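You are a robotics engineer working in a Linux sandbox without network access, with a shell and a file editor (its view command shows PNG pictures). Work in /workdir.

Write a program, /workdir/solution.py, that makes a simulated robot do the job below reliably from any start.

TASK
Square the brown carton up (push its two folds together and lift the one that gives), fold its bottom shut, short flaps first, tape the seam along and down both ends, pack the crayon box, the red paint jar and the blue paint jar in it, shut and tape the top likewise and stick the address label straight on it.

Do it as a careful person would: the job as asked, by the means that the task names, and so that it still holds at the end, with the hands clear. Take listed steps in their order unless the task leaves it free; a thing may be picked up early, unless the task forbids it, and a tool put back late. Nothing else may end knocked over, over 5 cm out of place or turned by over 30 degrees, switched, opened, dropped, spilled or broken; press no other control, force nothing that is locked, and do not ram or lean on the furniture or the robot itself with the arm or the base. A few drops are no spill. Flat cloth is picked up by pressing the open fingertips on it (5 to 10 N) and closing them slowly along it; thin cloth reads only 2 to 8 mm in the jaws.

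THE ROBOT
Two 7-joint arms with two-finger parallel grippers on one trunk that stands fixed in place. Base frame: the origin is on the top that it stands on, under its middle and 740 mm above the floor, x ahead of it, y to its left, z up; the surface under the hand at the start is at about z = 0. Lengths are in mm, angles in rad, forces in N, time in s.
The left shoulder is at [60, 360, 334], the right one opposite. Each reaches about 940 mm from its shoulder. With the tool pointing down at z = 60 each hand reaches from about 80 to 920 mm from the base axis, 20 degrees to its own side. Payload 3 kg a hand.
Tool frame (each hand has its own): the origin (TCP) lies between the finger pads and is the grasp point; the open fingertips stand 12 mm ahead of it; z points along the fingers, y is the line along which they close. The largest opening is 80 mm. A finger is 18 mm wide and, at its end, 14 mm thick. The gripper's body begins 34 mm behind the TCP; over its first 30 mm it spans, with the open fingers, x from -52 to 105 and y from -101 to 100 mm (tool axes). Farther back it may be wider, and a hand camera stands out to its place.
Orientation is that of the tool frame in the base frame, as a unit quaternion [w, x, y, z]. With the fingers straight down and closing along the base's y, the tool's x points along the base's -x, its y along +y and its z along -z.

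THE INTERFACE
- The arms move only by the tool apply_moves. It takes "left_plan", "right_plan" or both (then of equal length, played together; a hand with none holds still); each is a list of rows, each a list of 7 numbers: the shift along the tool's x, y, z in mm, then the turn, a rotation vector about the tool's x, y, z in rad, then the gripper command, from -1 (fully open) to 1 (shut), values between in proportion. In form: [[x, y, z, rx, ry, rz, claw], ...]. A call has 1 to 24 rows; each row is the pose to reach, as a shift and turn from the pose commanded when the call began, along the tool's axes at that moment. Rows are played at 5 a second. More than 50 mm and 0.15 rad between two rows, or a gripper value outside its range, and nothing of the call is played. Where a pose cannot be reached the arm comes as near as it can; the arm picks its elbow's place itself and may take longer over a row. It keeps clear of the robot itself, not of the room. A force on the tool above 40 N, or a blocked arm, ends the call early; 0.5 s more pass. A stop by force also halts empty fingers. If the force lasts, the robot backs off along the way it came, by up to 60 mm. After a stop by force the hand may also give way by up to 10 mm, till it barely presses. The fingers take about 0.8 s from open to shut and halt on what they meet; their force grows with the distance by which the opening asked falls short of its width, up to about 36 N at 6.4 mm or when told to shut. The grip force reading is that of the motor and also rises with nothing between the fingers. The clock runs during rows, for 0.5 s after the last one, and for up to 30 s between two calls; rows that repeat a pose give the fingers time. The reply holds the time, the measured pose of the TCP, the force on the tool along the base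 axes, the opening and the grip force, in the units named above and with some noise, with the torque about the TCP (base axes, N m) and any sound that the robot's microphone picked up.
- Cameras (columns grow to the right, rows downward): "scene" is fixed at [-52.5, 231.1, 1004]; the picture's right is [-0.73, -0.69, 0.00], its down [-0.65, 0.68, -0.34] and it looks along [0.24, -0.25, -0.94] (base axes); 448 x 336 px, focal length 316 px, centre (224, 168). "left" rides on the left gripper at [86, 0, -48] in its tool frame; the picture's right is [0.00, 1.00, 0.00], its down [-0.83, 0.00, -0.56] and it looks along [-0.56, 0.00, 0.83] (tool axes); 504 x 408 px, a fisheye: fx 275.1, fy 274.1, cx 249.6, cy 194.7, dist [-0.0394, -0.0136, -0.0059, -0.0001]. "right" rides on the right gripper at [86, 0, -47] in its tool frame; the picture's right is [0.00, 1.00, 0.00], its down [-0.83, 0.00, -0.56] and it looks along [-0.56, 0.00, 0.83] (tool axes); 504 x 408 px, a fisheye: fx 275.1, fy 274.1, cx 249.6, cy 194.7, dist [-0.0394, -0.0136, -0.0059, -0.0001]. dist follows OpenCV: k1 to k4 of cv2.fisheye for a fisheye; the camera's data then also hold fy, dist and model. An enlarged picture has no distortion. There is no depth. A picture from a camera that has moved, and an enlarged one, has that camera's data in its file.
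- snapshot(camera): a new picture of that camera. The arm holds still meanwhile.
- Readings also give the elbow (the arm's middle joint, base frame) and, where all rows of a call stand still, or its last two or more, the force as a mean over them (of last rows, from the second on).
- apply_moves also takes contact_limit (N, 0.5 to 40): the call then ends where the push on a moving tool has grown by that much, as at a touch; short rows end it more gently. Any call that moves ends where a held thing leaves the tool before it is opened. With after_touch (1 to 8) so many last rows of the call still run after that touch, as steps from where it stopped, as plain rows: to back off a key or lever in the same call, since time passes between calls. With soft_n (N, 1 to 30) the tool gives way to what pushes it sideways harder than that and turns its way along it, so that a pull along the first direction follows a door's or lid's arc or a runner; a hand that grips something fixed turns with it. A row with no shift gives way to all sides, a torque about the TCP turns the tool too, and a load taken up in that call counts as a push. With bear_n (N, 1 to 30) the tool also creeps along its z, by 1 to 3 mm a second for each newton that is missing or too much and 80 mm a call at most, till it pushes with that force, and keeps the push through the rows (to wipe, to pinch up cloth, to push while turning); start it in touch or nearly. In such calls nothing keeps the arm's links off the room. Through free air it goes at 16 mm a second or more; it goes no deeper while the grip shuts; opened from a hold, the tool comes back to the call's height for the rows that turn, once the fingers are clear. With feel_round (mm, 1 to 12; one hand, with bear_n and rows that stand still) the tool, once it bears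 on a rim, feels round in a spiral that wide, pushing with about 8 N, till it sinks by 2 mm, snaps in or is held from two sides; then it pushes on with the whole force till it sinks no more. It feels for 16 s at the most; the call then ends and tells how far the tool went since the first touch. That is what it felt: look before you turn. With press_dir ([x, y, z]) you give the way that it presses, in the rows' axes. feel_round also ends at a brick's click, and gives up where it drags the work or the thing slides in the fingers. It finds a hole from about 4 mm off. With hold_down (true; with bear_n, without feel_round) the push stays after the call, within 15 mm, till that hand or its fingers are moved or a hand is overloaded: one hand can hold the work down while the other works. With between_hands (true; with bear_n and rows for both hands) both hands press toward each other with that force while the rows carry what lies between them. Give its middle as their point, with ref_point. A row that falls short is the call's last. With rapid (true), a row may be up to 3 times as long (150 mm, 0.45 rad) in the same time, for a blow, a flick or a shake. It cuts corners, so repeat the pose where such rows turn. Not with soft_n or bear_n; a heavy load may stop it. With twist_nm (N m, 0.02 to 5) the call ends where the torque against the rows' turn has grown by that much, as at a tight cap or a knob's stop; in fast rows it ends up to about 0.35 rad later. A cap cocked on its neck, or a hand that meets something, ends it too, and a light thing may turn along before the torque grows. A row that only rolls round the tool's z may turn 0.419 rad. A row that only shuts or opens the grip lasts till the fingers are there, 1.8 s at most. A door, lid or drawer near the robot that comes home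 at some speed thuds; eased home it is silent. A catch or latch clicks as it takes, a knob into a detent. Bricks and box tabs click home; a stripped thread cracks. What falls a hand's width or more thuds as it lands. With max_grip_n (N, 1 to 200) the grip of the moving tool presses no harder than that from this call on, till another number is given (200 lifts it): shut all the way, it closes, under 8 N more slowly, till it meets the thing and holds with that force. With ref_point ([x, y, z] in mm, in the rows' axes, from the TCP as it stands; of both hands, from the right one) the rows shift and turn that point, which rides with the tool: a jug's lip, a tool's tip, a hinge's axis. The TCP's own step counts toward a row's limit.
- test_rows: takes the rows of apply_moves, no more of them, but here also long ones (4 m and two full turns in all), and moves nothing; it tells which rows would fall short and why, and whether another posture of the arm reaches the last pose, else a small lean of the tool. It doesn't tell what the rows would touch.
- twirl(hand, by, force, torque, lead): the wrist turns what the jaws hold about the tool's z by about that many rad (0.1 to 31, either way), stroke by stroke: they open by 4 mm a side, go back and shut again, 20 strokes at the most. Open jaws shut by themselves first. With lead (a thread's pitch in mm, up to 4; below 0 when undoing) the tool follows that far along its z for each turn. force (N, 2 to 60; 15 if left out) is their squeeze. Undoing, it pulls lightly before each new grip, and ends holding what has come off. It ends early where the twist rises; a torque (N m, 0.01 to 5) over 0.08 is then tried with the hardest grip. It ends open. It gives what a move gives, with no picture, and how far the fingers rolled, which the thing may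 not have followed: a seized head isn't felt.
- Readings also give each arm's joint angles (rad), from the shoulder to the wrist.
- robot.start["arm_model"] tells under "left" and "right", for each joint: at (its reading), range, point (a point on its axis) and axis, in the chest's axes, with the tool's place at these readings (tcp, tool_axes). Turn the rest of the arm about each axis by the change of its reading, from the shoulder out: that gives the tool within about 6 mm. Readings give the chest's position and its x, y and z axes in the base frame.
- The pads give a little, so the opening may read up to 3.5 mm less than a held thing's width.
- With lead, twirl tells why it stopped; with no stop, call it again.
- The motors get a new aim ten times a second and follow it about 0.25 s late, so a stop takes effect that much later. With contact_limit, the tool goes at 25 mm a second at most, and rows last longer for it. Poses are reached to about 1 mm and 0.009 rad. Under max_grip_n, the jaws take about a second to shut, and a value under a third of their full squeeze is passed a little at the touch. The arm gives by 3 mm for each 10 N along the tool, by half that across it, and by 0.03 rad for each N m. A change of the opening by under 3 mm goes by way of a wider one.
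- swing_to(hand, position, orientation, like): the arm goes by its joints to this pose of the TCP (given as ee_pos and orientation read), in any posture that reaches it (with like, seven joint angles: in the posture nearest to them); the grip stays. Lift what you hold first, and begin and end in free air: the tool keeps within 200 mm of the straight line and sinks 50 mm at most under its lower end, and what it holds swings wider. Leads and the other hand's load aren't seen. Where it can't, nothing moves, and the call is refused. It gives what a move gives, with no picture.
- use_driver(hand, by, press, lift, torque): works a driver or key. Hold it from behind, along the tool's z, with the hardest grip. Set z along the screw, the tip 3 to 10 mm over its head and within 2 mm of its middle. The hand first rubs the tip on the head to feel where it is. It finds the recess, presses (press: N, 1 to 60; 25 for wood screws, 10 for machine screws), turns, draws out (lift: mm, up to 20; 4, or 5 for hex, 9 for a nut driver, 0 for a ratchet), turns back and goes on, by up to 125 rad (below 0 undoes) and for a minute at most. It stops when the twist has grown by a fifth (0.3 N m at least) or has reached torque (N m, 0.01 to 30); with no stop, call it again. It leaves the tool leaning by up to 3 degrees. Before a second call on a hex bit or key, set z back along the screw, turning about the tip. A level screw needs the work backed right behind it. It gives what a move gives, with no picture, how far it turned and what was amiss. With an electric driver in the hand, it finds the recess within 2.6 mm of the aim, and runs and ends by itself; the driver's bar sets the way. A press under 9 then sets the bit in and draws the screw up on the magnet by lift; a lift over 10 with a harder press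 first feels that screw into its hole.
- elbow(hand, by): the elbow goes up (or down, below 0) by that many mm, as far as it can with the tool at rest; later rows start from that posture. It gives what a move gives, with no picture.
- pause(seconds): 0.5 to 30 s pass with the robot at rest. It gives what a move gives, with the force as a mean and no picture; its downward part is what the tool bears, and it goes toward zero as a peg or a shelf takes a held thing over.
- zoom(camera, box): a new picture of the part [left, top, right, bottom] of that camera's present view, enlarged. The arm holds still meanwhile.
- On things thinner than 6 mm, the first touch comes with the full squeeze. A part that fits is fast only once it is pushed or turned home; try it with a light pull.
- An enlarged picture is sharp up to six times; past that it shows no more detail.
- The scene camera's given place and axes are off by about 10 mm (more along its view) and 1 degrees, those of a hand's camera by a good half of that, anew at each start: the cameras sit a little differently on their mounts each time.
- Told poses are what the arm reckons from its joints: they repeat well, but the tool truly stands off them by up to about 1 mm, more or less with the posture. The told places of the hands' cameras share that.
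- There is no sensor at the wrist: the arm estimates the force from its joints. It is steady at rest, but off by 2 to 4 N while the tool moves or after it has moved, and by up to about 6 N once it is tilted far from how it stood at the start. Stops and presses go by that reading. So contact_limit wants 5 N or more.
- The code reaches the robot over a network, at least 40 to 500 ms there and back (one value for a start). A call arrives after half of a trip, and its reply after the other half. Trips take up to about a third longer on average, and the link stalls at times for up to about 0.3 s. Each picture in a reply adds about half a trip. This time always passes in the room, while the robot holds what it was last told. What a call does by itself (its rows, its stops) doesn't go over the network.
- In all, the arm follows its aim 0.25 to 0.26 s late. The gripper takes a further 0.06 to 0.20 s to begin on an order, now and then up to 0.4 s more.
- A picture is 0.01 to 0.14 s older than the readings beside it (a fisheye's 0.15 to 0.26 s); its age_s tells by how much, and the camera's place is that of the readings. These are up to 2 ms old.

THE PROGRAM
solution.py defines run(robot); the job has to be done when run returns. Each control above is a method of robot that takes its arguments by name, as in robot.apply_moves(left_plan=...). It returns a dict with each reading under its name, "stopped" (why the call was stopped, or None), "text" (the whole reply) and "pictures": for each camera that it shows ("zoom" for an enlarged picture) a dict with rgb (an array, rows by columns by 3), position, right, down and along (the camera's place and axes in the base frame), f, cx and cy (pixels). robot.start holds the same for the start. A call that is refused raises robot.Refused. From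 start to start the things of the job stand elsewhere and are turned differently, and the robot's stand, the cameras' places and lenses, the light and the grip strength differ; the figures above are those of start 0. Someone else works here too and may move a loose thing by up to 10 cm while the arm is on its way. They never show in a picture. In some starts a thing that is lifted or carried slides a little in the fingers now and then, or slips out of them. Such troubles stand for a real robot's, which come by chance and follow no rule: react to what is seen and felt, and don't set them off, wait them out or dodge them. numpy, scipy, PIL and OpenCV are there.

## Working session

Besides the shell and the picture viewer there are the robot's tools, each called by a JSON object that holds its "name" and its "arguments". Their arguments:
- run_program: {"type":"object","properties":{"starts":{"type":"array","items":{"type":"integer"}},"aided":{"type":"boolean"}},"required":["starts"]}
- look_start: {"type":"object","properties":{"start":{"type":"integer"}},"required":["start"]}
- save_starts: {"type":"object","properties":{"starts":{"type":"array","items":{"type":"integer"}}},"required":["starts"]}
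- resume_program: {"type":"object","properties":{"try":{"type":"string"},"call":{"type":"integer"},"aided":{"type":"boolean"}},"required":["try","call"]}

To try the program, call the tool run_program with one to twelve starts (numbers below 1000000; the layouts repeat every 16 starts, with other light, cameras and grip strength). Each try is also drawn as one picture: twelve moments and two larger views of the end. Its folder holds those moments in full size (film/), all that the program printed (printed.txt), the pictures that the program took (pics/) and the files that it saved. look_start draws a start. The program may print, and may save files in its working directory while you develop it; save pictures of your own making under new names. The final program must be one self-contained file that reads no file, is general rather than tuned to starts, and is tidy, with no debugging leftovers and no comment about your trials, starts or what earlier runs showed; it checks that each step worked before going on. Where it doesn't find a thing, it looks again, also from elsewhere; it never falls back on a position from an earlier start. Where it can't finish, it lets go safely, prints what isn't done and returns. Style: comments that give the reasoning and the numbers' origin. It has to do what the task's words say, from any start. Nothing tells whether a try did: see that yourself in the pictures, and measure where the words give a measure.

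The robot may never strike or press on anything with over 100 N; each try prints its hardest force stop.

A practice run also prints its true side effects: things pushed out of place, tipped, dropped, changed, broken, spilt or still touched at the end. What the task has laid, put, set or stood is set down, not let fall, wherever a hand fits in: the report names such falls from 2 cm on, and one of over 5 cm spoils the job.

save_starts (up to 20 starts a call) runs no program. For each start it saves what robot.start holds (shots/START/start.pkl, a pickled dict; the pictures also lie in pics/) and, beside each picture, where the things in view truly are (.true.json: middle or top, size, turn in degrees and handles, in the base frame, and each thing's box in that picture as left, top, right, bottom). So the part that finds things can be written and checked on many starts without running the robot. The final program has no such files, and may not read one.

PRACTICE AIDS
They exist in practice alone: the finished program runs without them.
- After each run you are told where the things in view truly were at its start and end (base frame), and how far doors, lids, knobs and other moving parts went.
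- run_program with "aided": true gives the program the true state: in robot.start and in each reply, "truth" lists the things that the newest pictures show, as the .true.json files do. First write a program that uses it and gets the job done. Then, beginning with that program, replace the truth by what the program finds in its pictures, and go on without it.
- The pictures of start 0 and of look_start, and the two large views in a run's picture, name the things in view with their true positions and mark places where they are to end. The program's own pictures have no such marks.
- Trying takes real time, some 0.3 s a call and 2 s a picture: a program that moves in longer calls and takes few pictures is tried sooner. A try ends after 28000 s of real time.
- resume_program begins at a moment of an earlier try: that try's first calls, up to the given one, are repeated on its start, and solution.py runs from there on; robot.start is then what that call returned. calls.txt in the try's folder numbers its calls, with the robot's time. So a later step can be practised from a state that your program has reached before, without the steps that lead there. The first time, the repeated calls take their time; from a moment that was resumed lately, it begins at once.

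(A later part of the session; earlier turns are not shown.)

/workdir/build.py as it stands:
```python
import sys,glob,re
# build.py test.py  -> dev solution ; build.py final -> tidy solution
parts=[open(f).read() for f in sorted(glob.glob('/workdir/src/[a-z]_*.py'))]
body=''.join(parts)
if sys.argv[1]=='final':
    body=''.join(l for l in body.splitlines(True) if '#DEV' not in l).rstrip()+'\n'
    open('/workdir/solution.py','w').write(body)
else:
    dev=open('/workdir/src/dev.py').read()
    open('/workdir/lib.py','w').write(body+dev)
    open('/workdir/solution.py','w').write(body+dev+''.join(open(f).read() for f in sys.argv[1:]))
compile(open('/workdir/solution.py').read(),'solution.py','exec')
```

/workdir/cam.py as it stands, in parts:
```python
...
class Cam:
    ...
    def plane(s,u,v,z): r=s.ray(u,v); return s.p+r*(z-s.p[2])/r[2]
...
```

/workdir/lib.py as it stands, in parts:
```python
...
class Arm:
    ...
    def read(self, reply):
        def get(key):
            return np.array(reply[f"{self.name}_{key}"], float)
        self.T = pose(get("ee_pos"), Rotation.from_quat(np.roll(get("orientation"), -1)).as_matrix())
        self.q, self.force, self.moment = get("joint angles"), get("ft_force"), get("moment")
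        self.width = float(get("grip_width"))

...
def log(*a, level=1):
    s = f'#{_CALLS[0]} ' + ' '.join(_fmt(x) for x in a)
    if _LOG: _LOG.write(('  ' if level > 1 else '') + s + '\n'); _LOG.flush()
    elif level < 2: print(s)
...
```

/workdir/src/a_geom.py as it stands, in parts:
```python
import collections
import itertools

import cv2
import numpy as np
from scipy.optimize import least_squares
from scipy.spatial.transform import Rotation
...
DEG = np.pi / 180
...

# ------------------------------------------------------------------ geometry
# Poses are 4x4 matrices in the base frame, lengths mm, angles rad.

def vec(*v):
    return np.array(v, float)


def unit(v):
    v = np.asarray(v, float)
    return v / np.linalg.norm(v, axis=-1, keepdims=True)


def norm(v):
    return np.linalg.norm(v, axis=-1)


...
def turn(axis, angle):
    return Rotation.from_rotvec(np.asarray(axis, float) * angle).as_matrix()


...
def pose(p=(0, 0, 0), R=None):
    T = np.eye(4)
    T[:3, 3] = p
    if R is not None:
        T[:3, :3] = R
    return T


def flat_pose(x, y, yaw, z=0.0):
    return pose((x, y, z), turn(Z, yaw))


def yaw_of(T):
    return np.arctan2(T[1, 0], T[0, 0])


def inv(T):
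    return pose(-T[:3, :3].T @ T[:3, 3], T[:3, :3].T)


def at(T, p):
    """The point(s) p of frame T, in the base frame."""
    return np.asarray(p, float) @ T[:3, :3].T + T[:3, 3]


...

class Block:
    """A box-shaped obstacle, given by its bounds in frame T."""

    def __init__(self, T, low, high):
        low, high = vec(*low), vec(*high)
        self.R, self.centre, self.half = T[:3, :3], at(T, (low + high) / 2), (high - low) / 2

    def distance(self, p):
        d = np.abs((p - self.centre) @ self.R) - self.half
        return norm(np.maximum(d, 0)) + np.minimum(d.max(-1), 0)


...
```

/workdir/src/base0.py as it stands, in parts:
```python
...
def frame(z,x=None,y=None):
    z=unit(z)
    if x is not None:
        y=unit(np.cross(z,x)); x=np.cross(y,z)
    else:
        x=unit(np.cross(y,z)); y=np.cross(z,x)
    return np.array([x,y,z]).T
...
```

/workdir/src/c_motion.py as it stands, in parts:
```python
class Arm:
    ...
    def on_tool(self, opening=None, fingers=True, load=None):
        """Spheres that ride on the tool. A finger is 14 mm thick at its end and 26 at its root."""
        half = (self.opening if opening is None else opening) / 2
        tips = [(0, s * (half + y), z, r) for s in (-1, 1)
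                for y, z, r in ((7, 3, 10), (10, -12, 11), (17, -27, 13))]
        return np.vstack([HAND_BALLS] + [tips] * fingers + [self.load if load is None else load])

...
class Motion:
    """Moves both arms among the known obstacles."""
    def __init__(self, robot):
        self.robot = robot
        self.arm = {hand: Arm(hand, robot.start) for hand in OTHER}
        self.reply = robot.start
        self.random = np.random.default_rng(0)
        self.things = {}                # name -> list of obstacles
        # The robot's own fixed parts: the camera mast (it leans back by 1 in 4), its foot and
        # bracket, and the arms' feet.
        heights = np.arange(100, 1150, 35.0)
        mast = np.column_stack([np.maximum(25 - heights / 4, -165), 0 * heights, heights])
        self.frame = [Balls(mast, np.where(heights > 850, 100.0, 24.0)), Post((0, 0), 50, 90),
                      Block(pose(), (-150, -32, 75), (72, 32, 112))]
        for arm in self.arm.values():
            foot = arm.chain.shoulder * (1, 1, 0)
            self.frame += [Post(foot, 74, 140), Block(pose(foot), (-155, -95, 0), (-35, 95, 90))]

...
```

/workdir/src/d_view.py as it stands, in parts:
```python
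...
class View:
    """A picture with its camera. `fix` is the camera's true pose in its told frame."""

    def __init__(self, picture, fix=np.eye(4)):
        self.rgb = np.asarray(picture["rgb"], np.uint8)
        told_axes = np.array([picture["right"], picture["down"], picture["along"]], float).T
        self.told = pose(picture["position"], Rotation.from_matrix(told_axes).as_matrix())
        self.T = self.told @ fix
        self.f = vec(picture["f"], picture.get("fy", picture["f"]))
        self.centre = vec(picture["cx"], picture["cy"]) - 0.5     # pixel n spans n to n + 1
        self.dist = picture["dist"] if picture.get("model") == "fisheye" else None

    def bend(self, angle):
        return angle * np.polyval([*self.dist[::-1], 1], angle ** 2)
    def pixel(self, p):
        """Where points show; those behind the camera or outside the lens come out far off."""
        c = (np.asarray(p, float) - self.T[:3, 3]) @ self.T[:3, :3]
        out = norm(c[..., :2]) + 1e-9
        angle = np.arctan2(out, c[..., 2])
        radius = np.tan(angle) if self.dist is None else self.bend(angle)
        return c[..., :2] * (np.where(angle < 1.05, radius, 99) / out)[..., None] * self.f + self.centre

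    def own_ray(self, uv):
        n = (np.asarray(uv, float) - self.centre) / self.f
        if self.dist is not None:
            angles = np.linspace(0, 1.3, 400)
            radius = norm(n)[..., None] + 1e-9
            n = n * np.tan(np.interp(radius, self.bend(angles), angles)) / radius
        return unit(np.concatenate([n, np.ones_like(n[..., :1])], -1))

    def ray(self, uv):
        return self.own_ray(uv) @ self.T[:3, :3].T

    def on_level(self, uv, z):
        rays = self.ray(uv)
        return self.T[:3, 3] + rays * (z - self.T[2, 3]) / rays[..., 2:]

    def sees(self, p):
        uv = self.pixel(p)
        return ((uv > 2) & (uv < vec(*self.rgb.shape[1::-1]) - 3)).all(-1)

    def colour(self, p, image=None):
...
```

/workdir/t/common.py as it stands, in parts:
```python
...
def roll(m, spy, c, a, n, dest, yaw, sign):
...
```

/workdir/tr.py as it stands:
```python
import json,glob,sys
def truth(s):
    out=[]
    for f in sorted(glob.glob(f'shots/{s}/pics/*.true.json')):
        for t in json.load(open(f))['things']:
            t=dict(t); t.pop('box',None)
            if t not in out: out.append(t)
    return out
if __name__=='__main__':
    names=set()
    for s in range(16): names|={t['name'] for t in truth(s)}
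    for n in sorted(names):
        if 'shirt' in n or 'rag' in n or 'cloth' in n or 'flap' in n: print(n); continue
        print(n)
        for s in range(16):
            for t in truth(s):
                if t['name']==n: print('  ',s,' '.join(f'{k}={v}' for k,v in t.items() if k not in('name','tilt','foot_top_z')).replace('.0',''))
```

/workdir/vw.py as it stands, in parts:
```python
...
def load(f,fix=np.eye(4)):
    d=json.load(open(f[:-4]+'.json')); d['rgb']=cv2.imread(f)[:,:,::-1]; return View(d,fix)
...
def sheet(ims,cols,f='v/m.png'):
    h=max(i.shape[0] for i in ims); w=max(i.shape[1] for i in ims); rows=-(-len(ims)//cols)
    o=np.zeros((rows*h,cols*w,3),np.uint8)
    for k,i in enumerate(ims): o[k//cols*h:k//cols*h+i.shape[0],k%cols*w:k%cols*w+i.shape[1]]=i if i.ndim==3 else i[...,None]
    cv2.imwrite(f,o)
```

```bash
cd /workdir && cat s5.py; python3 - <<'EOF'
import pickle,numpy as np
for s in range(16):
    d=pickle.load(open(f'shots/{s}/start.pkl','rb')); p=d['pictures']['scene']
    print(s,np.round(d['left_ee_pos']),np.round(d['right_ee_pos']),d['chest position'],np.round(p['position']),round(p['f']),p['rgb'].shape)
print([k for k in d])
from tr import truth
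print([t for t in truth(6) if 'carton' in t['name']][:3])
EOF
grep -h "rows left" runs/013_start14/log.txt | sed -n 2,8p | cut -c1-200
```

```text
from s4 import *
def place2(name,x,depth,drop):
    s,y,yaw,roll,tilt,pitch,off=x; hh=22 if name=='box' else 40
    I=flat_pose(s,y,yaw*DEG,8+hh/2+drop)@pose(R=turn(Y,-roll*DEG)@turn(X,pitch*DEG))
    T=I@placed(turn(X,tilt*DEG)@axes(-Z,x=Y),(0,0,12.4),(0,off,hh/2-depth))
    return I@pose((0,0,-hh/2)),T
def rise(P,fs,fl,e):
    r=-99
    for u,h,f in ((abs(P[:,0])+e-102,94,fs),(abs(P[:,1])+e-72,98,fl)):
        top=np.where(u>-2,h+2+u/np.tan(f*DEG),h+(u+2)*15)
        r=max(r,(top-P[:,2]).max())
    return r
def opt(name,depth,fix={},lim=30,f_=65,e=4):
    H,ids=hand((52 if name=='box' else 48)+10); IP=item(name)
    def full(x):
        x=x.copy()
        for k,v in fix.items(): x[k]=v
        if name=='jar': x[5]=0; x[6]=8*np.sin(x[4]*DEG)
        return x
    def drop(x,e):
        I,T=place2(name,x,depth,0); return max(rise(np.vstack([at(T,H),at(I,IP)]),72,f_,e),8-at(I,IP)[:,2].min(),(name=='jar')*(30-at(T,H)[at(T,H)[:,0]<-12,2].min()))
    def f(x):
        x=full(x); Q=at(flat_pose(x[0],x[1],x[2]*DEG),IP)
        return drop(x,e)+max(0,abs(x[6])-lim)+max(0,abs(x[4])-35)+max(0,(-6 if name=='box' else -99)-Q[:,0].min())
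    r=min((minimize(f,x0,method='Nelder-Mead',options=dict(initial_simplex=x0+np.vstack([np.zeros(7),8*np.eye(7)]),maxfev=900)) for x0 in rng.uniform((20,0,-35,5,0,-15,-20),(70,35,35,25,30,15,20),(16,7))),key=lambda r:r.fun)
    x=full(r.x)
    print(name,f_,depth,'drop %.1f nominal %.1f'%(r.fun,drop(x,0)),'s,y,yaw,roll,tilt,pitch,off',x.round())

for d in (15,18):
  opt('jar',d,{0:14,1:29},f_=52); opt('jar',d,{0:14,1:36},f_=52); opt('jar',d,{0:14,1:29,2:0},f_=52)
opt('box',14,{0:35,2:0},f_=52); opt('box',14,{0:35,2:0},f_=62)
0 [511. 208. 272.] [ 482. -209.  277.] [-0.1, -0.0, 333.9] [ -52.  231. 1004.] 316 (336, 448, 3)
1 [553.   0. 329.] [ 508. -467.  337.] [-0.3, -0.1, 334.0] [-226.  369.  896.] 296 (336, 448, 3)
2 [511. 252. 258.] [ 545. -130.  278.] [-0.0, -0.0, 334.0] [-259.  361.  888.] 370 (336, 448, 3)
3 [521. 311. 308.] [ 590. -243.  338.] [0.0, -0.0, 334.0] [-254.  247. 1366.] 385 (336, 448, 3)
4 [482. 224. 266.] [ 502. -167.  327.] [-0.1, -0.1, 333.9] [ -55.  131. 1029.] 286 (336, 448, 3)
5 [516. 164. 297.] [ 496. -365.  290.] [0.0, 0.0, 334.1] [ -66.  -74. 1066.] 430 (336, 448, 3)
6 [442. 269. 340.] [ 511. -158.  238.] [0.2, -0.0, 334.1] [-400.  482.  668.] 462 (336, 448, 3)
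7 [497. 391. 325.] [559. -42. 330.] [-0.0, -0.1, 333.9] [ -72.  235. 1069.] 302 (336, 448, 3)
8 [526. 186. 286.] [ 512. -343.  256.] [-0.0, -0.1, 334.0] [ -20. -116. 1086.] 402 (336, 448, 3)
9 [676. 105. 258.] [ 529. -285.  331.] [0.0, 0.0, 334.0] [-81. 398. 964.] 372 (336, 448, 3)
10 [672.  28. 314.] [ 493. -457.  280.] [0.2, 0.1, 334.0] [-155.  515.  848.] 378 (336, 448, 3)
11 [463. 313. 314.] [ 570. -112.  341.] [-0.0, -0.2, 334.1] [-207.  367.  908.] 350 (336, 448, 3)
12 [643.  40. 261.] [ 489. -386.  268.] [-0.2, 0.1, 333.9] [-89. -22. 884.] 180 (336, 448, 3)
13 [598. 214. 244.] [ 504. -242.  244.] [0.0, -0.2, 334.0] [ -38.  159. 1057.] 298 (336, 448, 3)
14 [570. 336. 261.] [ 590. -154.  288.] [0.0, -0.0, 334.0] [ -67.   53. 1121.] 335 (336, 448, 3)
15 [548.  74. 283.] [ 499. -457.  292.] [-0.1, -0.0, 334.0] [-311.  327.  850.] 319 (336, 448, 3)
['stopped', 'text', 't', 'left_ee_pos', 'left_orientation', 'left_ft_force', 'left_moment', 'left_grip_width', 'left_finger_force', 'left_joint angles', 'left_elbow', 'right_ee_pos', 'right_orientation', 'right_ft_force', 'right_moment', 'right_grip_width', 'right_finger_force', 'right_joint angles', 'right_elbow', 'chest position', 'chest axes', 'pictures', 'arm_model']
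[{'name': 'brown carton', 'centre': [111.0, -165.0, 2.0], 'size': [200.0, 96.0, 4.0], 'yaw': -90.0, 'tilt': 0, 'foot_top_z': [0.0, 4.0]}, {'name': 'brown carton inside', 'top': [68.0, -165.0, 74.0], 'size': [188.0, 128.0], 'yaw': -90.0}, {'name': 'carton leaflet', 'centre': [510.0, -165.0, 133.0], 'size': [420.0, 193.0, 265.0], 'yaw': -90.0, 'tilt': 0, 'foot_top_z': [0.0, 265.0]}]
  #14 rows left t 24.5 [156.0 -125.2 32.4] err [0.00 -0.20 0.40] 0.00 F [-0.20 -0.80 0.50] w 80.1 q [1.23 0.46 0.12 2.38 -0.19 0.31 -1.63] None
#15 rows left t 26.1 [156.0 -124.8 23.6] err [0.00 0.20 11.6] 0.00 F [0.60 -0.30 -0.30] w 80.1 q [1.23 0.48 0.12 2.37 -0.20 0.29 -1.62] stopped in row 5 (left hand): touch
  #16 rows left t 27.8 [156.3 -125.9 22.5] err [0.30 -1.10 -1.10] 0.02 F [-1.00 3.50 10.7] w 79.5 q [1.23 0.49 0.12 2.38 -0.20 0.26 -1.62] None
  #17 rows left t 32.7 [524.2 -97.0 22.4] err [-1.10 -1.10 -0.10] 0.01 F [-5.30 -1.40 10.9] w 80.1 q [0.59 0.79 0.19 1.78 -0.22 0.58 -2.24] None
  #18 rows left t 34.3 [525.0 -95.1 87.1] err [0.80 1.90 -5.30] 0.02 F [0.10 -0.60 -1.30] w 80.1 q [0.57 0.65 0.21 1.81 -0.20 0.70 -2.24] None
  #19 rows left t 36.0 [523.7 34.2 89.2] err [-0.50 1.20 -3.20] 0.02 F [-0.10 -1.10 -0.80] w 80.1 q [0.40 0.45 0.20 2.16 -0.17 0.54 -2.41] None
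  #21 rows left t 37.6 [523.7 34.3 89.1] err [-0.50 1.30 -3.30] 0.02 F [-0.10 -0.40 -0.30] w 50.1 q [0.41 0.46 0.20 2.15 -0.17 0.54 -2.41] None
```

```bash
cd /workdir && cat > a.py <<'EOF'
from vw import *
fs=['runs/021_start14/pics/013_left.png','shots/12/pics/000_scene.png','shots/7/pics/000_scene.png']+[sorted(glob.glob(f'runs/{r}_start14/pics/*_left.png'))[-1] for r in ('026','043')]
ims=[]
for f in fs:
    im=cv2.imread(f); l=np.log(cv2.GaussianBlur(im.astype(np.float32),(0,0),0.7)+8)
    rg=l[...,2]-l[...,1]; gb=l[...,1]-l[...,0]
    ims+=[cv2.resize(x,(360,280)) for x in (im,cv2.applyColorMap((rg*500).clip(0,255).astype(np.uint8),cv2.COLORMAP_TURBO),cv2.applyColorMap((gb*300).clip(0,255).astype(np.uint8),cv2.COLORMAP_TURBO))]
sheet([ims[3*i+j] for j in range(3) for i in range(5)],5)
EOF
python3 a.py
```

```text
(no output)
```

View /workdir/v/m.png

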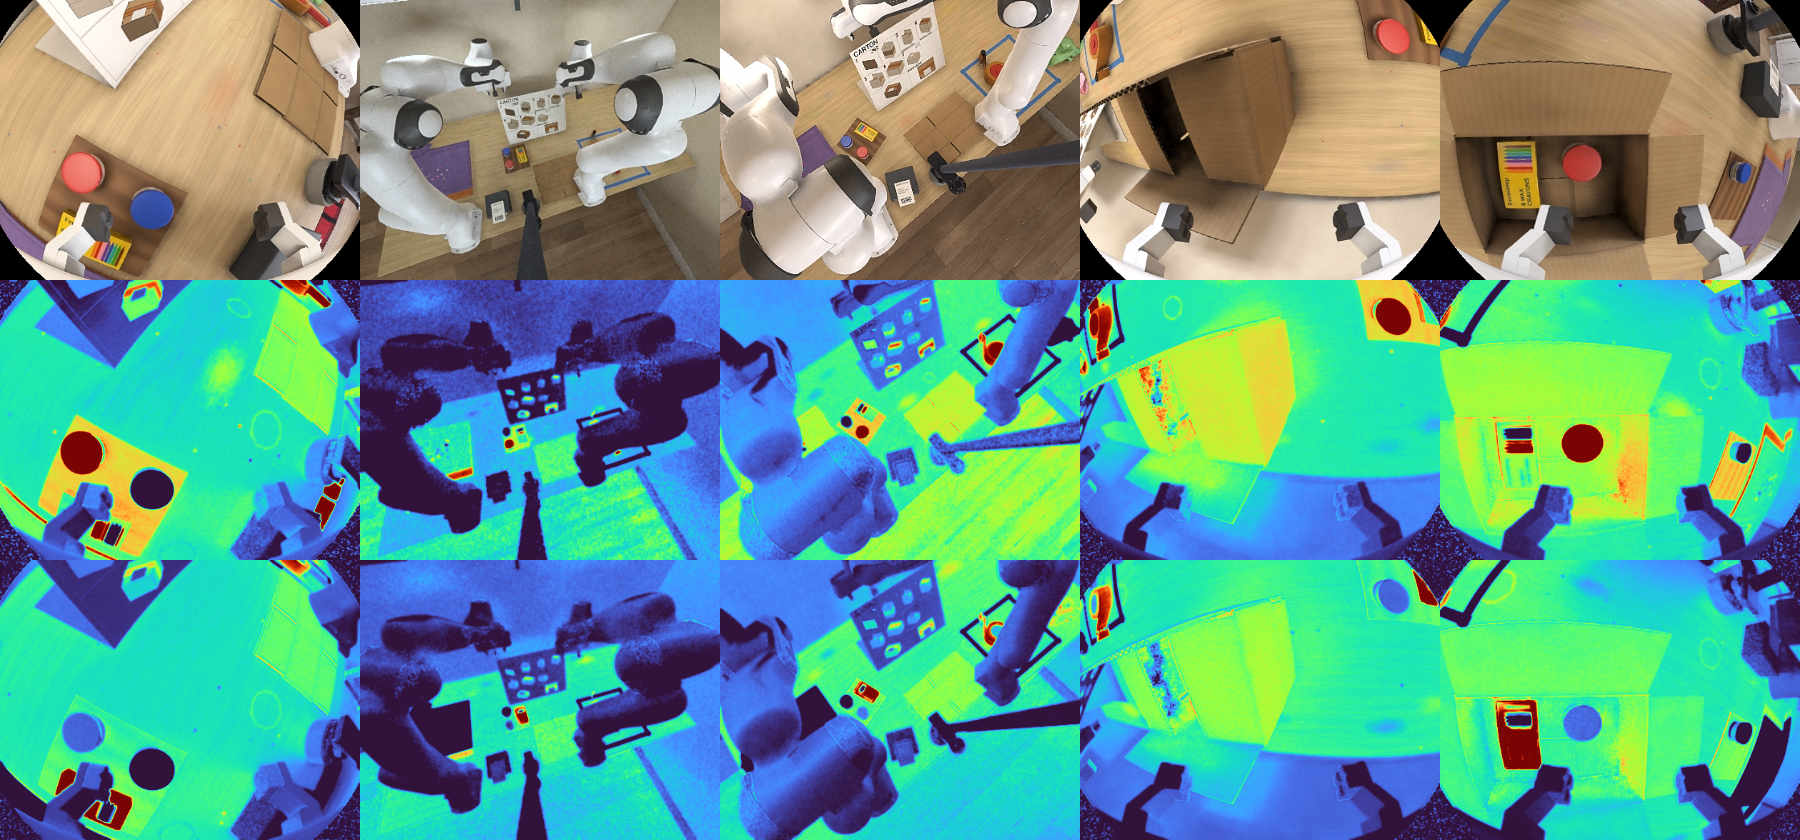

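```bash
cd /workdir && cp -r src src_probe && cat t/e8.py | head -20 | cut -c1-260; python3 - <<'EOF'
from tr import truth
for s in range(16):
    print(s,[(t['name'][:5],t['centre'][:2]) for t in truth(s) if 'rag' in t['name'] or 'gun' in t['name'] or 'purple' in t['name']],[t.get('now') for t in truth(s) if 'left wall' in t['name']])
EOF
python3 - <<'EOF'
import re
s=open('/workdir/src/a_geom.py').read()
s=s[:s.index('class Block:')]
s=s.replace('''from scipy.optimize''','''from scipy.linalg import eigvalsh
from scipy.optimize''')
s=s.replace('''

# ------------------------------------------------------------------ geometry''','''

class Slipped(Failed):
    """What a hand held has left its fingers."""


# ------------------------------------------------------------------ geometry''')
s+='''# Each shape tells its distance from points, and how far rays go before they enter it.

def first_hit(near, far):
    """Where rays enter the overlap of the spans (last axis) in which they are inside a shape."""
    near, far = near.max(-1), far.min(-1)
    return np.where((near < far) & (near > 0), near, np.inf)


class Block:
    """A box, given by its bounds in frame T."""

    def __init__(self, low, high, T=np.eye(4)):
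        low, high = vec(*low), vec(*high)
        self.R, self.centre, self.half = T[:3, :3], at(T, (low + high) / 2), (high - low) / 2

    def distance(self, p):
        d = np.abs((p - self.centre) @ self.R) - self.half
        return norm(np.maximum(d, 0)) + np.minimum(d.max(-1), 0)

    def entry(self, origin, rays):
        way = rays @ self.R + 1e-12
        middle, half = (self.centre - origin) @ self.R / way, self.half / np.abs(way)
        return first_hit(middle - half, middle + half)

    def edges(self, spacing):
        """Points along the edges, each with its edge's direction."""
        for axis, a, b in itertools.product(range(3), (-1, 1), (-1, 1)):
            n = int(2 * self.half[axis] / spacing)
            for k in range(n):
                corner = np.roll([(2 * k + 1) / n - 1, a, b], axis) * self.half
                yield self.centre + self.R @ corner, self.R[:, axis]


class Post:
    """An upright cylinder."""

    def __init__(self, xy, radius, foot, top):
        self.xy, self.radius = vec(*xy[:2]), radius
        self.middle, self.half = (top + foot) / 2, (top - foot) / 2

    def distance(self, p):
        d = np.stack([norm(p[..., :2] - self.xy) - self.radius,
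                      np.abs(p[..., 2] - self.middle) - self.half], -1)
        return norm(np.maximum(d, 0)) + np.minimum(d.max(-1), 0)

    def entry(self, origin, rays):
        to_axis, level, steep = self.xy - origin[:2], norm(rays[..., :2]) + 1e-12, rays[..., 2] + 1e-12
        nearest = rays[..., :2] @ to_axis / level
        chord = np.sqrt(np.maximum(self.radius ** 2 - to_axis @ to_axis + nearest ** 2, 0))
        middle = np.stack([nearest / level, (self.middle - origin[2]) / steep], -1)
        half = np.stack([chord / level, self.half / np.abs(steep)], -1)
        return first_hit(middle - half, middle + half)

    def edges(self, spacing):
        for end, a in itertools.product((-1, 1), np.arange(0, 2 * np.pi, spacing / self.radius)):
            out = vec(np.cos(a), np.sin(a), 0)
            yield vec(*self.xy, self.middle + end * self.half) + self.radius * out, np.cross(Z, out)


class Balls:
    """A set of spheres, as which an arm is drawn."""

    def __init__(self, centres, radii):
        self.centres, self.radii = centres, radii

    def distance(self, p):
        d2 = (p ** 2).sum(-1)[..., None] - 2 * p @ self.centres.T + (self.centres ** 2).sum(-1)
        return (np.sqrt(np.maximum(d2, 0)) - self.radii).min(-1)

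    def entry(self, origin, rays):
        nearest = rays @ (self.centres - origin).T
        chord = np.sqrt(np.maximum(self.radii ** 2 - norm(self.centres - origin) ** 2 + nearest ** 2, 0))
        return first_hit((nearest - chord)[..., None], (nearest + chord)[..., None]).min(-1)


class Thing:
    """Shapes that stand together at the pose T (None while it is unknown). The thing is found
    by the outline of its `marked` shapes, which have its tint; the `plain` ones only take room."""

    def __init__(self, name, tint, marked, plain=(), T=None):
        self.name, self.tint, self.marked, self.plain, self.T = name, tint, list(marked), list(plain), T

    def distance(self, p):
        own = at(inv(self.T), p)
        return np.min([shape.distance(own) for shape in self.marked + self.plain], 0)

    def entry(self, origin, rays, shapes=None):
        origin, rays = at(inv(self.T), origin), rays @ self.T[:3, :3]
        shapes = self.marked + self.plain if shapes is None else shapes
        return np.min([shape.entry(origin, rays) for shape in shapes], 0, initial=np.inf)

    def edges(self, spacing):
        points, ways = zip(*[edge for shape in self.marked for edge in shape.edges(spacing)])
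        return at(self.T, points), ways @ self.T[:3, :3].T

    def middle(self):
        points = self.edges(15)[0]
        return (points.min(0) + points.max(0)) / 2


'''
open('/workdir/src/a_geom.py','w').write(s)
EOF
```

```text
def run(robot):
    spy = Spy(robot); m = Motion(spy); world_from_truth(m, spy)
    L, R = m.arm['left'], m.arm['right']
    def look(hand,pos,target,zoom=None):
        best=None
        for h in range(0,360,30):
            T=campose(pos,target,(np.cos(h*DEG),np.sin(h*DEG),0))
            tr,mg=m.postures(hand,[T])
            if len(tr):
                sc=min(mg[0],25)-2*norm(tr[0,0]-m.arm[hand].q)
                if best is None or sc>best[0]: best=(sc,T)
        go(hand,best[1],zoom)
    def go(hand,T,zoom=None):
        if m.margin(hand,[T])<5: return log('skip',T[:3,3])
        m.travel(hand,[T]); m.rest(); spy.snapshot(camera=hand)
        if zoom: spy.zoom(camera=hand,box=[250-zoom,195-zoom,250+zoom,195+zoom])
    d=lambda a:(np.cos(a*DEG),np.sin(a*DEG),0)
    m.move_both(left=[moved(L.aim, Z*60)], right=[moved(R.aim, Z*60)])
    for pos,tg,a in (((400,180,330),(330,100,0),90),((300,0,330),(300,20,0),150),((330,120,260),(300,60,0),210),((400,140,400),(280,60,0),30)):
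        go('left',campose(pos,tg,d(a)))
0 [('purpl', [370.0, 541.0])] []
1 [('red t', [165.0, -541.0])] []
2 [('purpl', [370.0, 541.0])] []
3 [('purpl', [370.0, 541.0])] []
4 [('purpl', [370.0, 541.0])] []
5 [('red t', [170.0, -515.0])] []
6 [('purpl', [370.0, 541.0])] []
7 [('purpl', [370.0, 541.0])] []
8 [('red t', [170.0, -515.0])] []
9 [] []
10 [('red t', [172.0, -545.0])] []
11 [('purpl', [370.0, 541.0])] []
12 [('red t', [170.0, -515.0])] []
13 [] []
14 [('purpl', [370.0, 541.0])] []
15 [('red t', [170.0, -515.0])] []
```

```bash
cd /workdir && python3 - <<'EOF'
s=open('src/d_view.py').read()
s=s.replace('''    """A picture with its camera. `fix` is the camera's true pose in its told frame."""

    def __init__(self, picture, fix=np.eye(4)):
        self.rgb = np.asarray(picture["rgb"], np.uint8)
''','''    """A picture with its camera. `fix` is the camera's true pose in its told frame, and `robot`
    holds the robot's shapes as they stood."""

    def __init__(self, picture, fix=np.eye(4), robot=()):
        self.rgb, self.robot = np.asarray(picture["rgb"], np.uint8), list(robot)
''')
s=s.replace('''    def on_level(self, uv, z):
        rays = self.ray(uv)
        return self.T[:3, 3] + rays * (z - self.T[2, 3]) / rays[..., 2:]

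    def sees(self, p):
        uv = self.pixel(p)
        return ((uv > 2) & (uv < vec(*self.rgb.shape[1::-1]) - 3)).all(-1)
''','''    def sees(self, p, others=()):
        """Which points lie in the picture, hidden neither by the robot nor by the other things."""
        uv, eye = self.pixel(p), self.T[:3, 3]
        shown = ((uv > 2) & (uv < vec(*self.rgb.shape[1::-1]) - 3)).all(-1)
        for shape in self.robot + list(others):
            shown &= shape.entry(eye, unit(p - eye)) > norm(p - eye) - 3
        return shown

    def tinted(self, tint):
        """How much each pixel has of a tint, in units of its contrast; 8 damps the dark's grain."""
        smooth = cv2.GaussianBlur(self.rgb.astype(np.float32), (0, 0), 0.7)
        return (np.log(smooth + 8) @ vec(*tint.weights) / tint.contrast).astype(np.float32)
''')
s=s.replace('''    def ray(self, uv):
        return self.own_ray(uv) @ self.T[:3, :3].T

''','')
s+='''class Outline:
    """The outline that a thing shows in a view: points on it, and the way out at each."""

    def __init__(self, thing, view, others):
        eye = view.T[:3, 3]
        size = np.ptp(thing.edges(15)[0], axis=0).max()
        points, ways = thing.edges(2 + size / 40)
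        out = unit(np.cross(ways, points - eye))
        inner, outer, well_in, well_out = (
            thing.entry(eye, unit(points + s * out - eye), thing.marked) < np.inf for s in (-0.3, 0.3, -5, 5))
        out[outer] *= -1
        keep = (inner != outer) & ~np.where(outer, well_in, well_out)
        for p in (points - 2 * out, points + 2 * out):
            keep &= view.sees(p, others)
        keep &= thing.entry(eye, unit(points - eye), thing.plain) > norm(points - eye) - 3
        self.view, self.image = view, view.tinted(thing.tint)
        self.points, self.out = points[keep], out[keep]
        self.pixel_size = norm(self.points - eye)[:, None] / view.f[0]

    def contrast(self, moves, depth):
        """For each rigid move (n,4,4) of the thing and each point: by how much the tint is
        stronger `depth` mm inside the outline than outside it."""
        side = self.out * np.maximum(depth, 1.5 * self.pixel_size)
        inside, outside = (p @ moves[:, :3, :3].transpose(0, 2, 1) + moves[:, None, :3, 3]
                           for p in (self.points - side, self.points + side))
        values = [cv2.remap(self.image, self.view.pixel(p).astype(np.float32), None, cv2.INTER_LINEAR,
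                            borderValue=np.nan) for p in (inside, outside)]
        return np.nan_to_num(values[0] - values[1])


def fit(thing, views, others, reach, spin, plane=np.eye(3)):
    """Shift the thing by up to `reach` mm along the x and y of `plane`, and turn it by up to `spin`
    about its z, to where its outline fits the views best; the search goes from coarse to fine.
    Gives that pose and its support: the share of the outline that is seen there, counted in the
    direction where it is least, so that a long edge alone can't vouch for a thing."""
    thing = copy.copy(thing)

    def outlines():
        return [o for o in (Outline(thing, view, others) for view in views) if len(o.points)]

    def moves(x):
        M = np.tile(np.eye(4), (len(x), 1, 1))
        M[:, :3, :3] = turn(plane[:, 2], x[:, 2:] / radius)
        M[:, :3, 3] = middle - M[:, :3, :3] @ middle + x[:, :2] @ plane[:, :2].T
        return M

    def scores(x, depth):
        return np.concatenate([sum(np.tanh(o.contrast(moves(x[k:k + 2000]), depth)).sum(1) for o in shown)
                               for k in range(0, len(x), 2000)])

    radius = norm(thing.edges(15)[0] - thing.middle()).mean()
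    coarse = min(max(reach / 8, 2), radius / 5, 10)
    for step, last, span in ((coarse, 2, (reach, reach, spin * radius)), (1, 0.25, (4, 4, 4 * bool(spin)))):
        shown, middle = outlines(), thing.middle()
        if not shown:
            return thing.T, 0.0
        counts = np.ceil(vec(*span) / step).astype(int)
        x = step * np.array(list(itertools.product(*[range(-n, n + 1) for n in counts])))
        around = np.array(list(itertools.product(*[(-1, 0, 1) if n else (0,) for n in counts])))
        while step > last:
            x, step = x[np.argsort(-scores(x, step))[:30]], step / 2
            x = np.unique((x[:, None] + step * around).reshape(-1, 3).round(3), axis=0)
        thing.T = moves(x)[scores(x, step).argmax()] @ thing.T
    shown, freedoms = outlines(), 3 if spin else 2
    seen, all_of_it = np.zeros((freedoms, freedoms)), 2 * np.eye(freedoms)  # 2 points' worth of doubt
    for o in shown:
        lever = np.cross(plane[:, 2], o.points - thing.middle()) / radius
        J = np.column_stack([o.out @ plane[:, :2], (o.out * lever).sum(1)])[:, :freedoms]
        found = o.contrast(np.eye(4)[None], 2.5)[0] > 0.5
        seen, all_of_it = seen + J[found].T @ J[found], all_of_it + J.T @ J
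    return thing.T, eigvalsh(seen, all_of_it)[0]


'''
open('src/d_view.py','w').write(s)
s=open('src/a_geom.py').read().replace('import collections\n','import collections\nimport copy\n')
open('src/a_geom.py','w').write(s)
s=open('src/c_motion.py').read()
s=s.replace('Post((0, 0), 50, 90),','Post((0, 0), 50, 0, 90),').replace('Block(pose(), (-150, -32, 75), (72, 32, 112))','Block((-150, -32, 75), (72, 32, 112))').replace('[Post(foot, 74, 140), Block(pose(foot), (-155, -95, 0), (-35, 95, 90))]','[Post(foot, 74, 0, 140), Block((-155, -95, 0), (-35, 95, 90), pose(foot))]')
open('src/c_motion.py','w').write(s)
EOF
cat > src/e_things.py <<'EOF'
# ------------------------------------------------------------------ the things of the job
# Their sizes were measured in pictures. A tint weighs the logarithms of red, green and blue;
# with weights that sum to 0, shadows and wood grain drop out, and as only its step across an
# outline counts, so does a colour cast. Its contrast is about half of that step.

Tint = collections.namedtuple("Tint", "weights contrast")
BROWN = Tint((1, -0.6, -0.4), 0.07)
ORANGE = Tint((1, 0, -1), 0.3)
RED = Tint((1, -1.5, 0.5), 0.3)
BLUE = Tint((-1, 0, 1), 0.5)
YELLOW = Tint((-0.5, 1.5, -1), 0.35)
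WHITE = Tint((-1, 0, 1), 0.15)
BRIGHT = Tint((0, 0, 1), 0.3)

HALF_LONG, HALF_WIDE, FLAP = 104.0, 74.0, 71.0      # the carton outside, and a flap's length
HINGE = {"short": vec(102, 0, 44), "long": vec(72, 0, 48)}      # from the middle of the walls
SHUT, ON_FLAPS = 50.0, 119.0        # from there to a shut end, and to the tips of open flaps
FLAT_HALF = vec(170, 117)           # the flat carton: fold to fold, and flap tip to flap tip
BOARD_TOP = 6.0
ROLLER = vec(141.5, -50.5, 28)      # the middle of the tape gun's roller
LEAFLET_FACE = pose((0, -95, 0), turn(X, -27.5 * DEG))


def flat_carton():
    """x runs from the fold that stays on the table to the one that gives."""
    return Thing("carton", BROWN, [Block((*-FLAT_HALF, 0), (*FLAT_HALF, 9))])


def carton_shapes(quarters, upper, lower=0):
    """Walls and flaps of the squared carton, rolled by so many quarter turns about its seam (x).
    `upper` holds the angles of the short and long flaps at the one end, `lower` that of all at
    the other, in degrees from open (0) toward shut (90)."""
    height = HALF_WIDE if quarters % 2 else SHUT if lower else ON_FLAPS
    shapes = []
    for k, kind in enumerate(("short", "long") * 2):
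        side = pose(Z * height, turn(X, quarters * np.pi / 2) @ turn(Z, k * np.pi / 2))
        (out, _, up), half = HINGE[kind], HALF_LONG if kind == "long" else HALF_WIDE
        shapes.append(Block((out - 2, 2 - half, -up), (out + 2, half - 2, up), side))
        for end, angle in ((0, upper[kind]), (np.pi, lower)):
            flap = side @ pose(R=turn(X, end)) @ pose(HINGE[kind], turn(Y, -angle * DEG))
            shapes.append(Block((-2, 5 - half, 0), (2, half - 5, FLAP), flap))
    return shapes


def leaflet():
    """A sheet that leans back (toward y) on a prop."""
    prop = pose((0, 96, 0), turn(X, 26 * DEG))
    return Thing("leaflet", WHITE, [Block((-210, 0, 0), (210, 1.5, 297), LEAFLET_FACE),
                                    Block((-210, -1.5, 0), (210, 0, 210), prop)])


def tape_gun():
    """Lying on its side, x toward its nose; the handle and the roll's hub are red."""
    return Thing("tape gun", RED, [Block((-153.5, -28, 14), (-25, -10, 44)), Post((37, 8), 37, 53.5, 54.5)],
                 [Post((37, 8), 54, 0, 53), Post(ROLLER, 16, 0, 52), Block((60, -55, 0), (135, 0, 52))])


def label():
    """x runs from the end that is pinched to the other."""
    return Thing("label", BRIGHT, [Block((-45, -31, -0.3), (45, 31, 0.3))])


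FEEDER = Block((-21, -58, -75), (93, 58, -1))       # under the label, which overhangs it by 24 mm


def goods_board():
    return Thing("goods board", BROWN, [Block((-85, -80, 0), (85, 80, BOARD_TOP))])


def crayon_box():
    return Thing("crayon box", YELLOW, [Block((-26, -47.5, 0), (26, 47.5, 22))])


def jar(name, tint):
    """Lid and paint have the same tint, but the paint shows only dimly through the glass."""
    return Thing(name, tint, [Post((0, 0), 24, 31, 40)], [Post((0, 0), 22, 0, 28)])


EOF
echo "def run(robot): pass" > t/none.py; python3 build.py t/none.py
cat >> vw.py <<'EOF'
def draw(v,things,s=1.0,others=()):
    im=cv2.resize(v.rgb[:,:,::-1],None,fx=s,fy=s,interpolation=cv2.INTER_CUBIC)
    for t in things:
        o=Outline(t,v,[u for u in list(things)+list(others) if u is not t])
        if not len(o.points): continue
        for p,c in zip(v.pixel(o.points),o.contrast(np.eye(4)[None],2.5)[0]):
            cv2.circle(im,tuple((((p+.5)*s-.5)*16).round().astype(int)),16,(0,255,0) if c>.5 else (255,0,255),-1,cv2.LINE_AA,4)
    return im
EOF
cat > a.py <<'EOF'
from vw import *
import pickle
class R0: start=pickle.load(open('shots/14/start.pkl','rb'))
m=Motion(R0)
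CAMT = pose((86,0,-48), Rotation.from_matrix(np.array([[0,1,0],[-0.827,0,-0.562],[-0.562,0,0.827]]).T).as_matrix())
def ld(f):
    v=load(f,np.load('v/fix14_%s.npy'%('left' if 'left' in f else 'right')))
    b=m.arm['left'].on_tool(); v.robot=m.frame+[Balls(at(v.told@inv(CAMT),b[:,:3]),b[:,3])]; return v
if __name__=='__main__':
  vs=[ld(f'runs/021_start14/pics/{n}.png') for n in ('004_left','008_left','013_left','019_left','035_right','049_right')]
  ts=[]
  for t,T,spin in ((flat_carton(),flat_pose(111,-235,-90*DEG),40),(leaflet(),flat_pose(510,-165,-90*DEG),20),(tape_gun(),flat_pose(170,-515,10*DEG),40),(label(),flat_pose(22,165,0,75),40),(goods_board(),flat_pose(338,205,1*DEG),45),(crayon_box(),flat_pose(337,247,94*DEG,6),90),(jar('r',RED),flat_pose(384,161,0,6),0),(jar('b',BLUE),flat_pose(294,159,0,6),0)):
    t.T=T@flat_pose(50,-60,spin*DEG/2); t0=time.time()
    t.T,q=fit(t,vs,[],130,spin*DEG); E=inv(T)@t.T; print(t.name,E[:2,3],round(yaw_of(E)/DEG,2),round(q,2),round(time.time()-t0,1),'s'); ts.append(t)
  sheet([draw(v,ts,1.1) for v in vs],3)
EOF
python3 a.py
```

```text
carton [2.   0.25] -0.43 0.73 1.1 s
leaflet [ 0.66 -2.01] 0.09 0.75 0.9 s
tape gun [-0.12 -0.23] 0.17 0.94 0.6 s
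label [ 0.51 -0.  ] 0.05 0.94 0.6 s
goods board [-0.22 -0.61] -0.06 0.91 0.8 s
crayon box [-0.22 -0.32] -0.18 0.97 0.7 s
r [-0.53 -0.9 ] 0.0 0.98 0.2 s
b [-0.31 -0.68] 0.0 0.98 0.2 s
```

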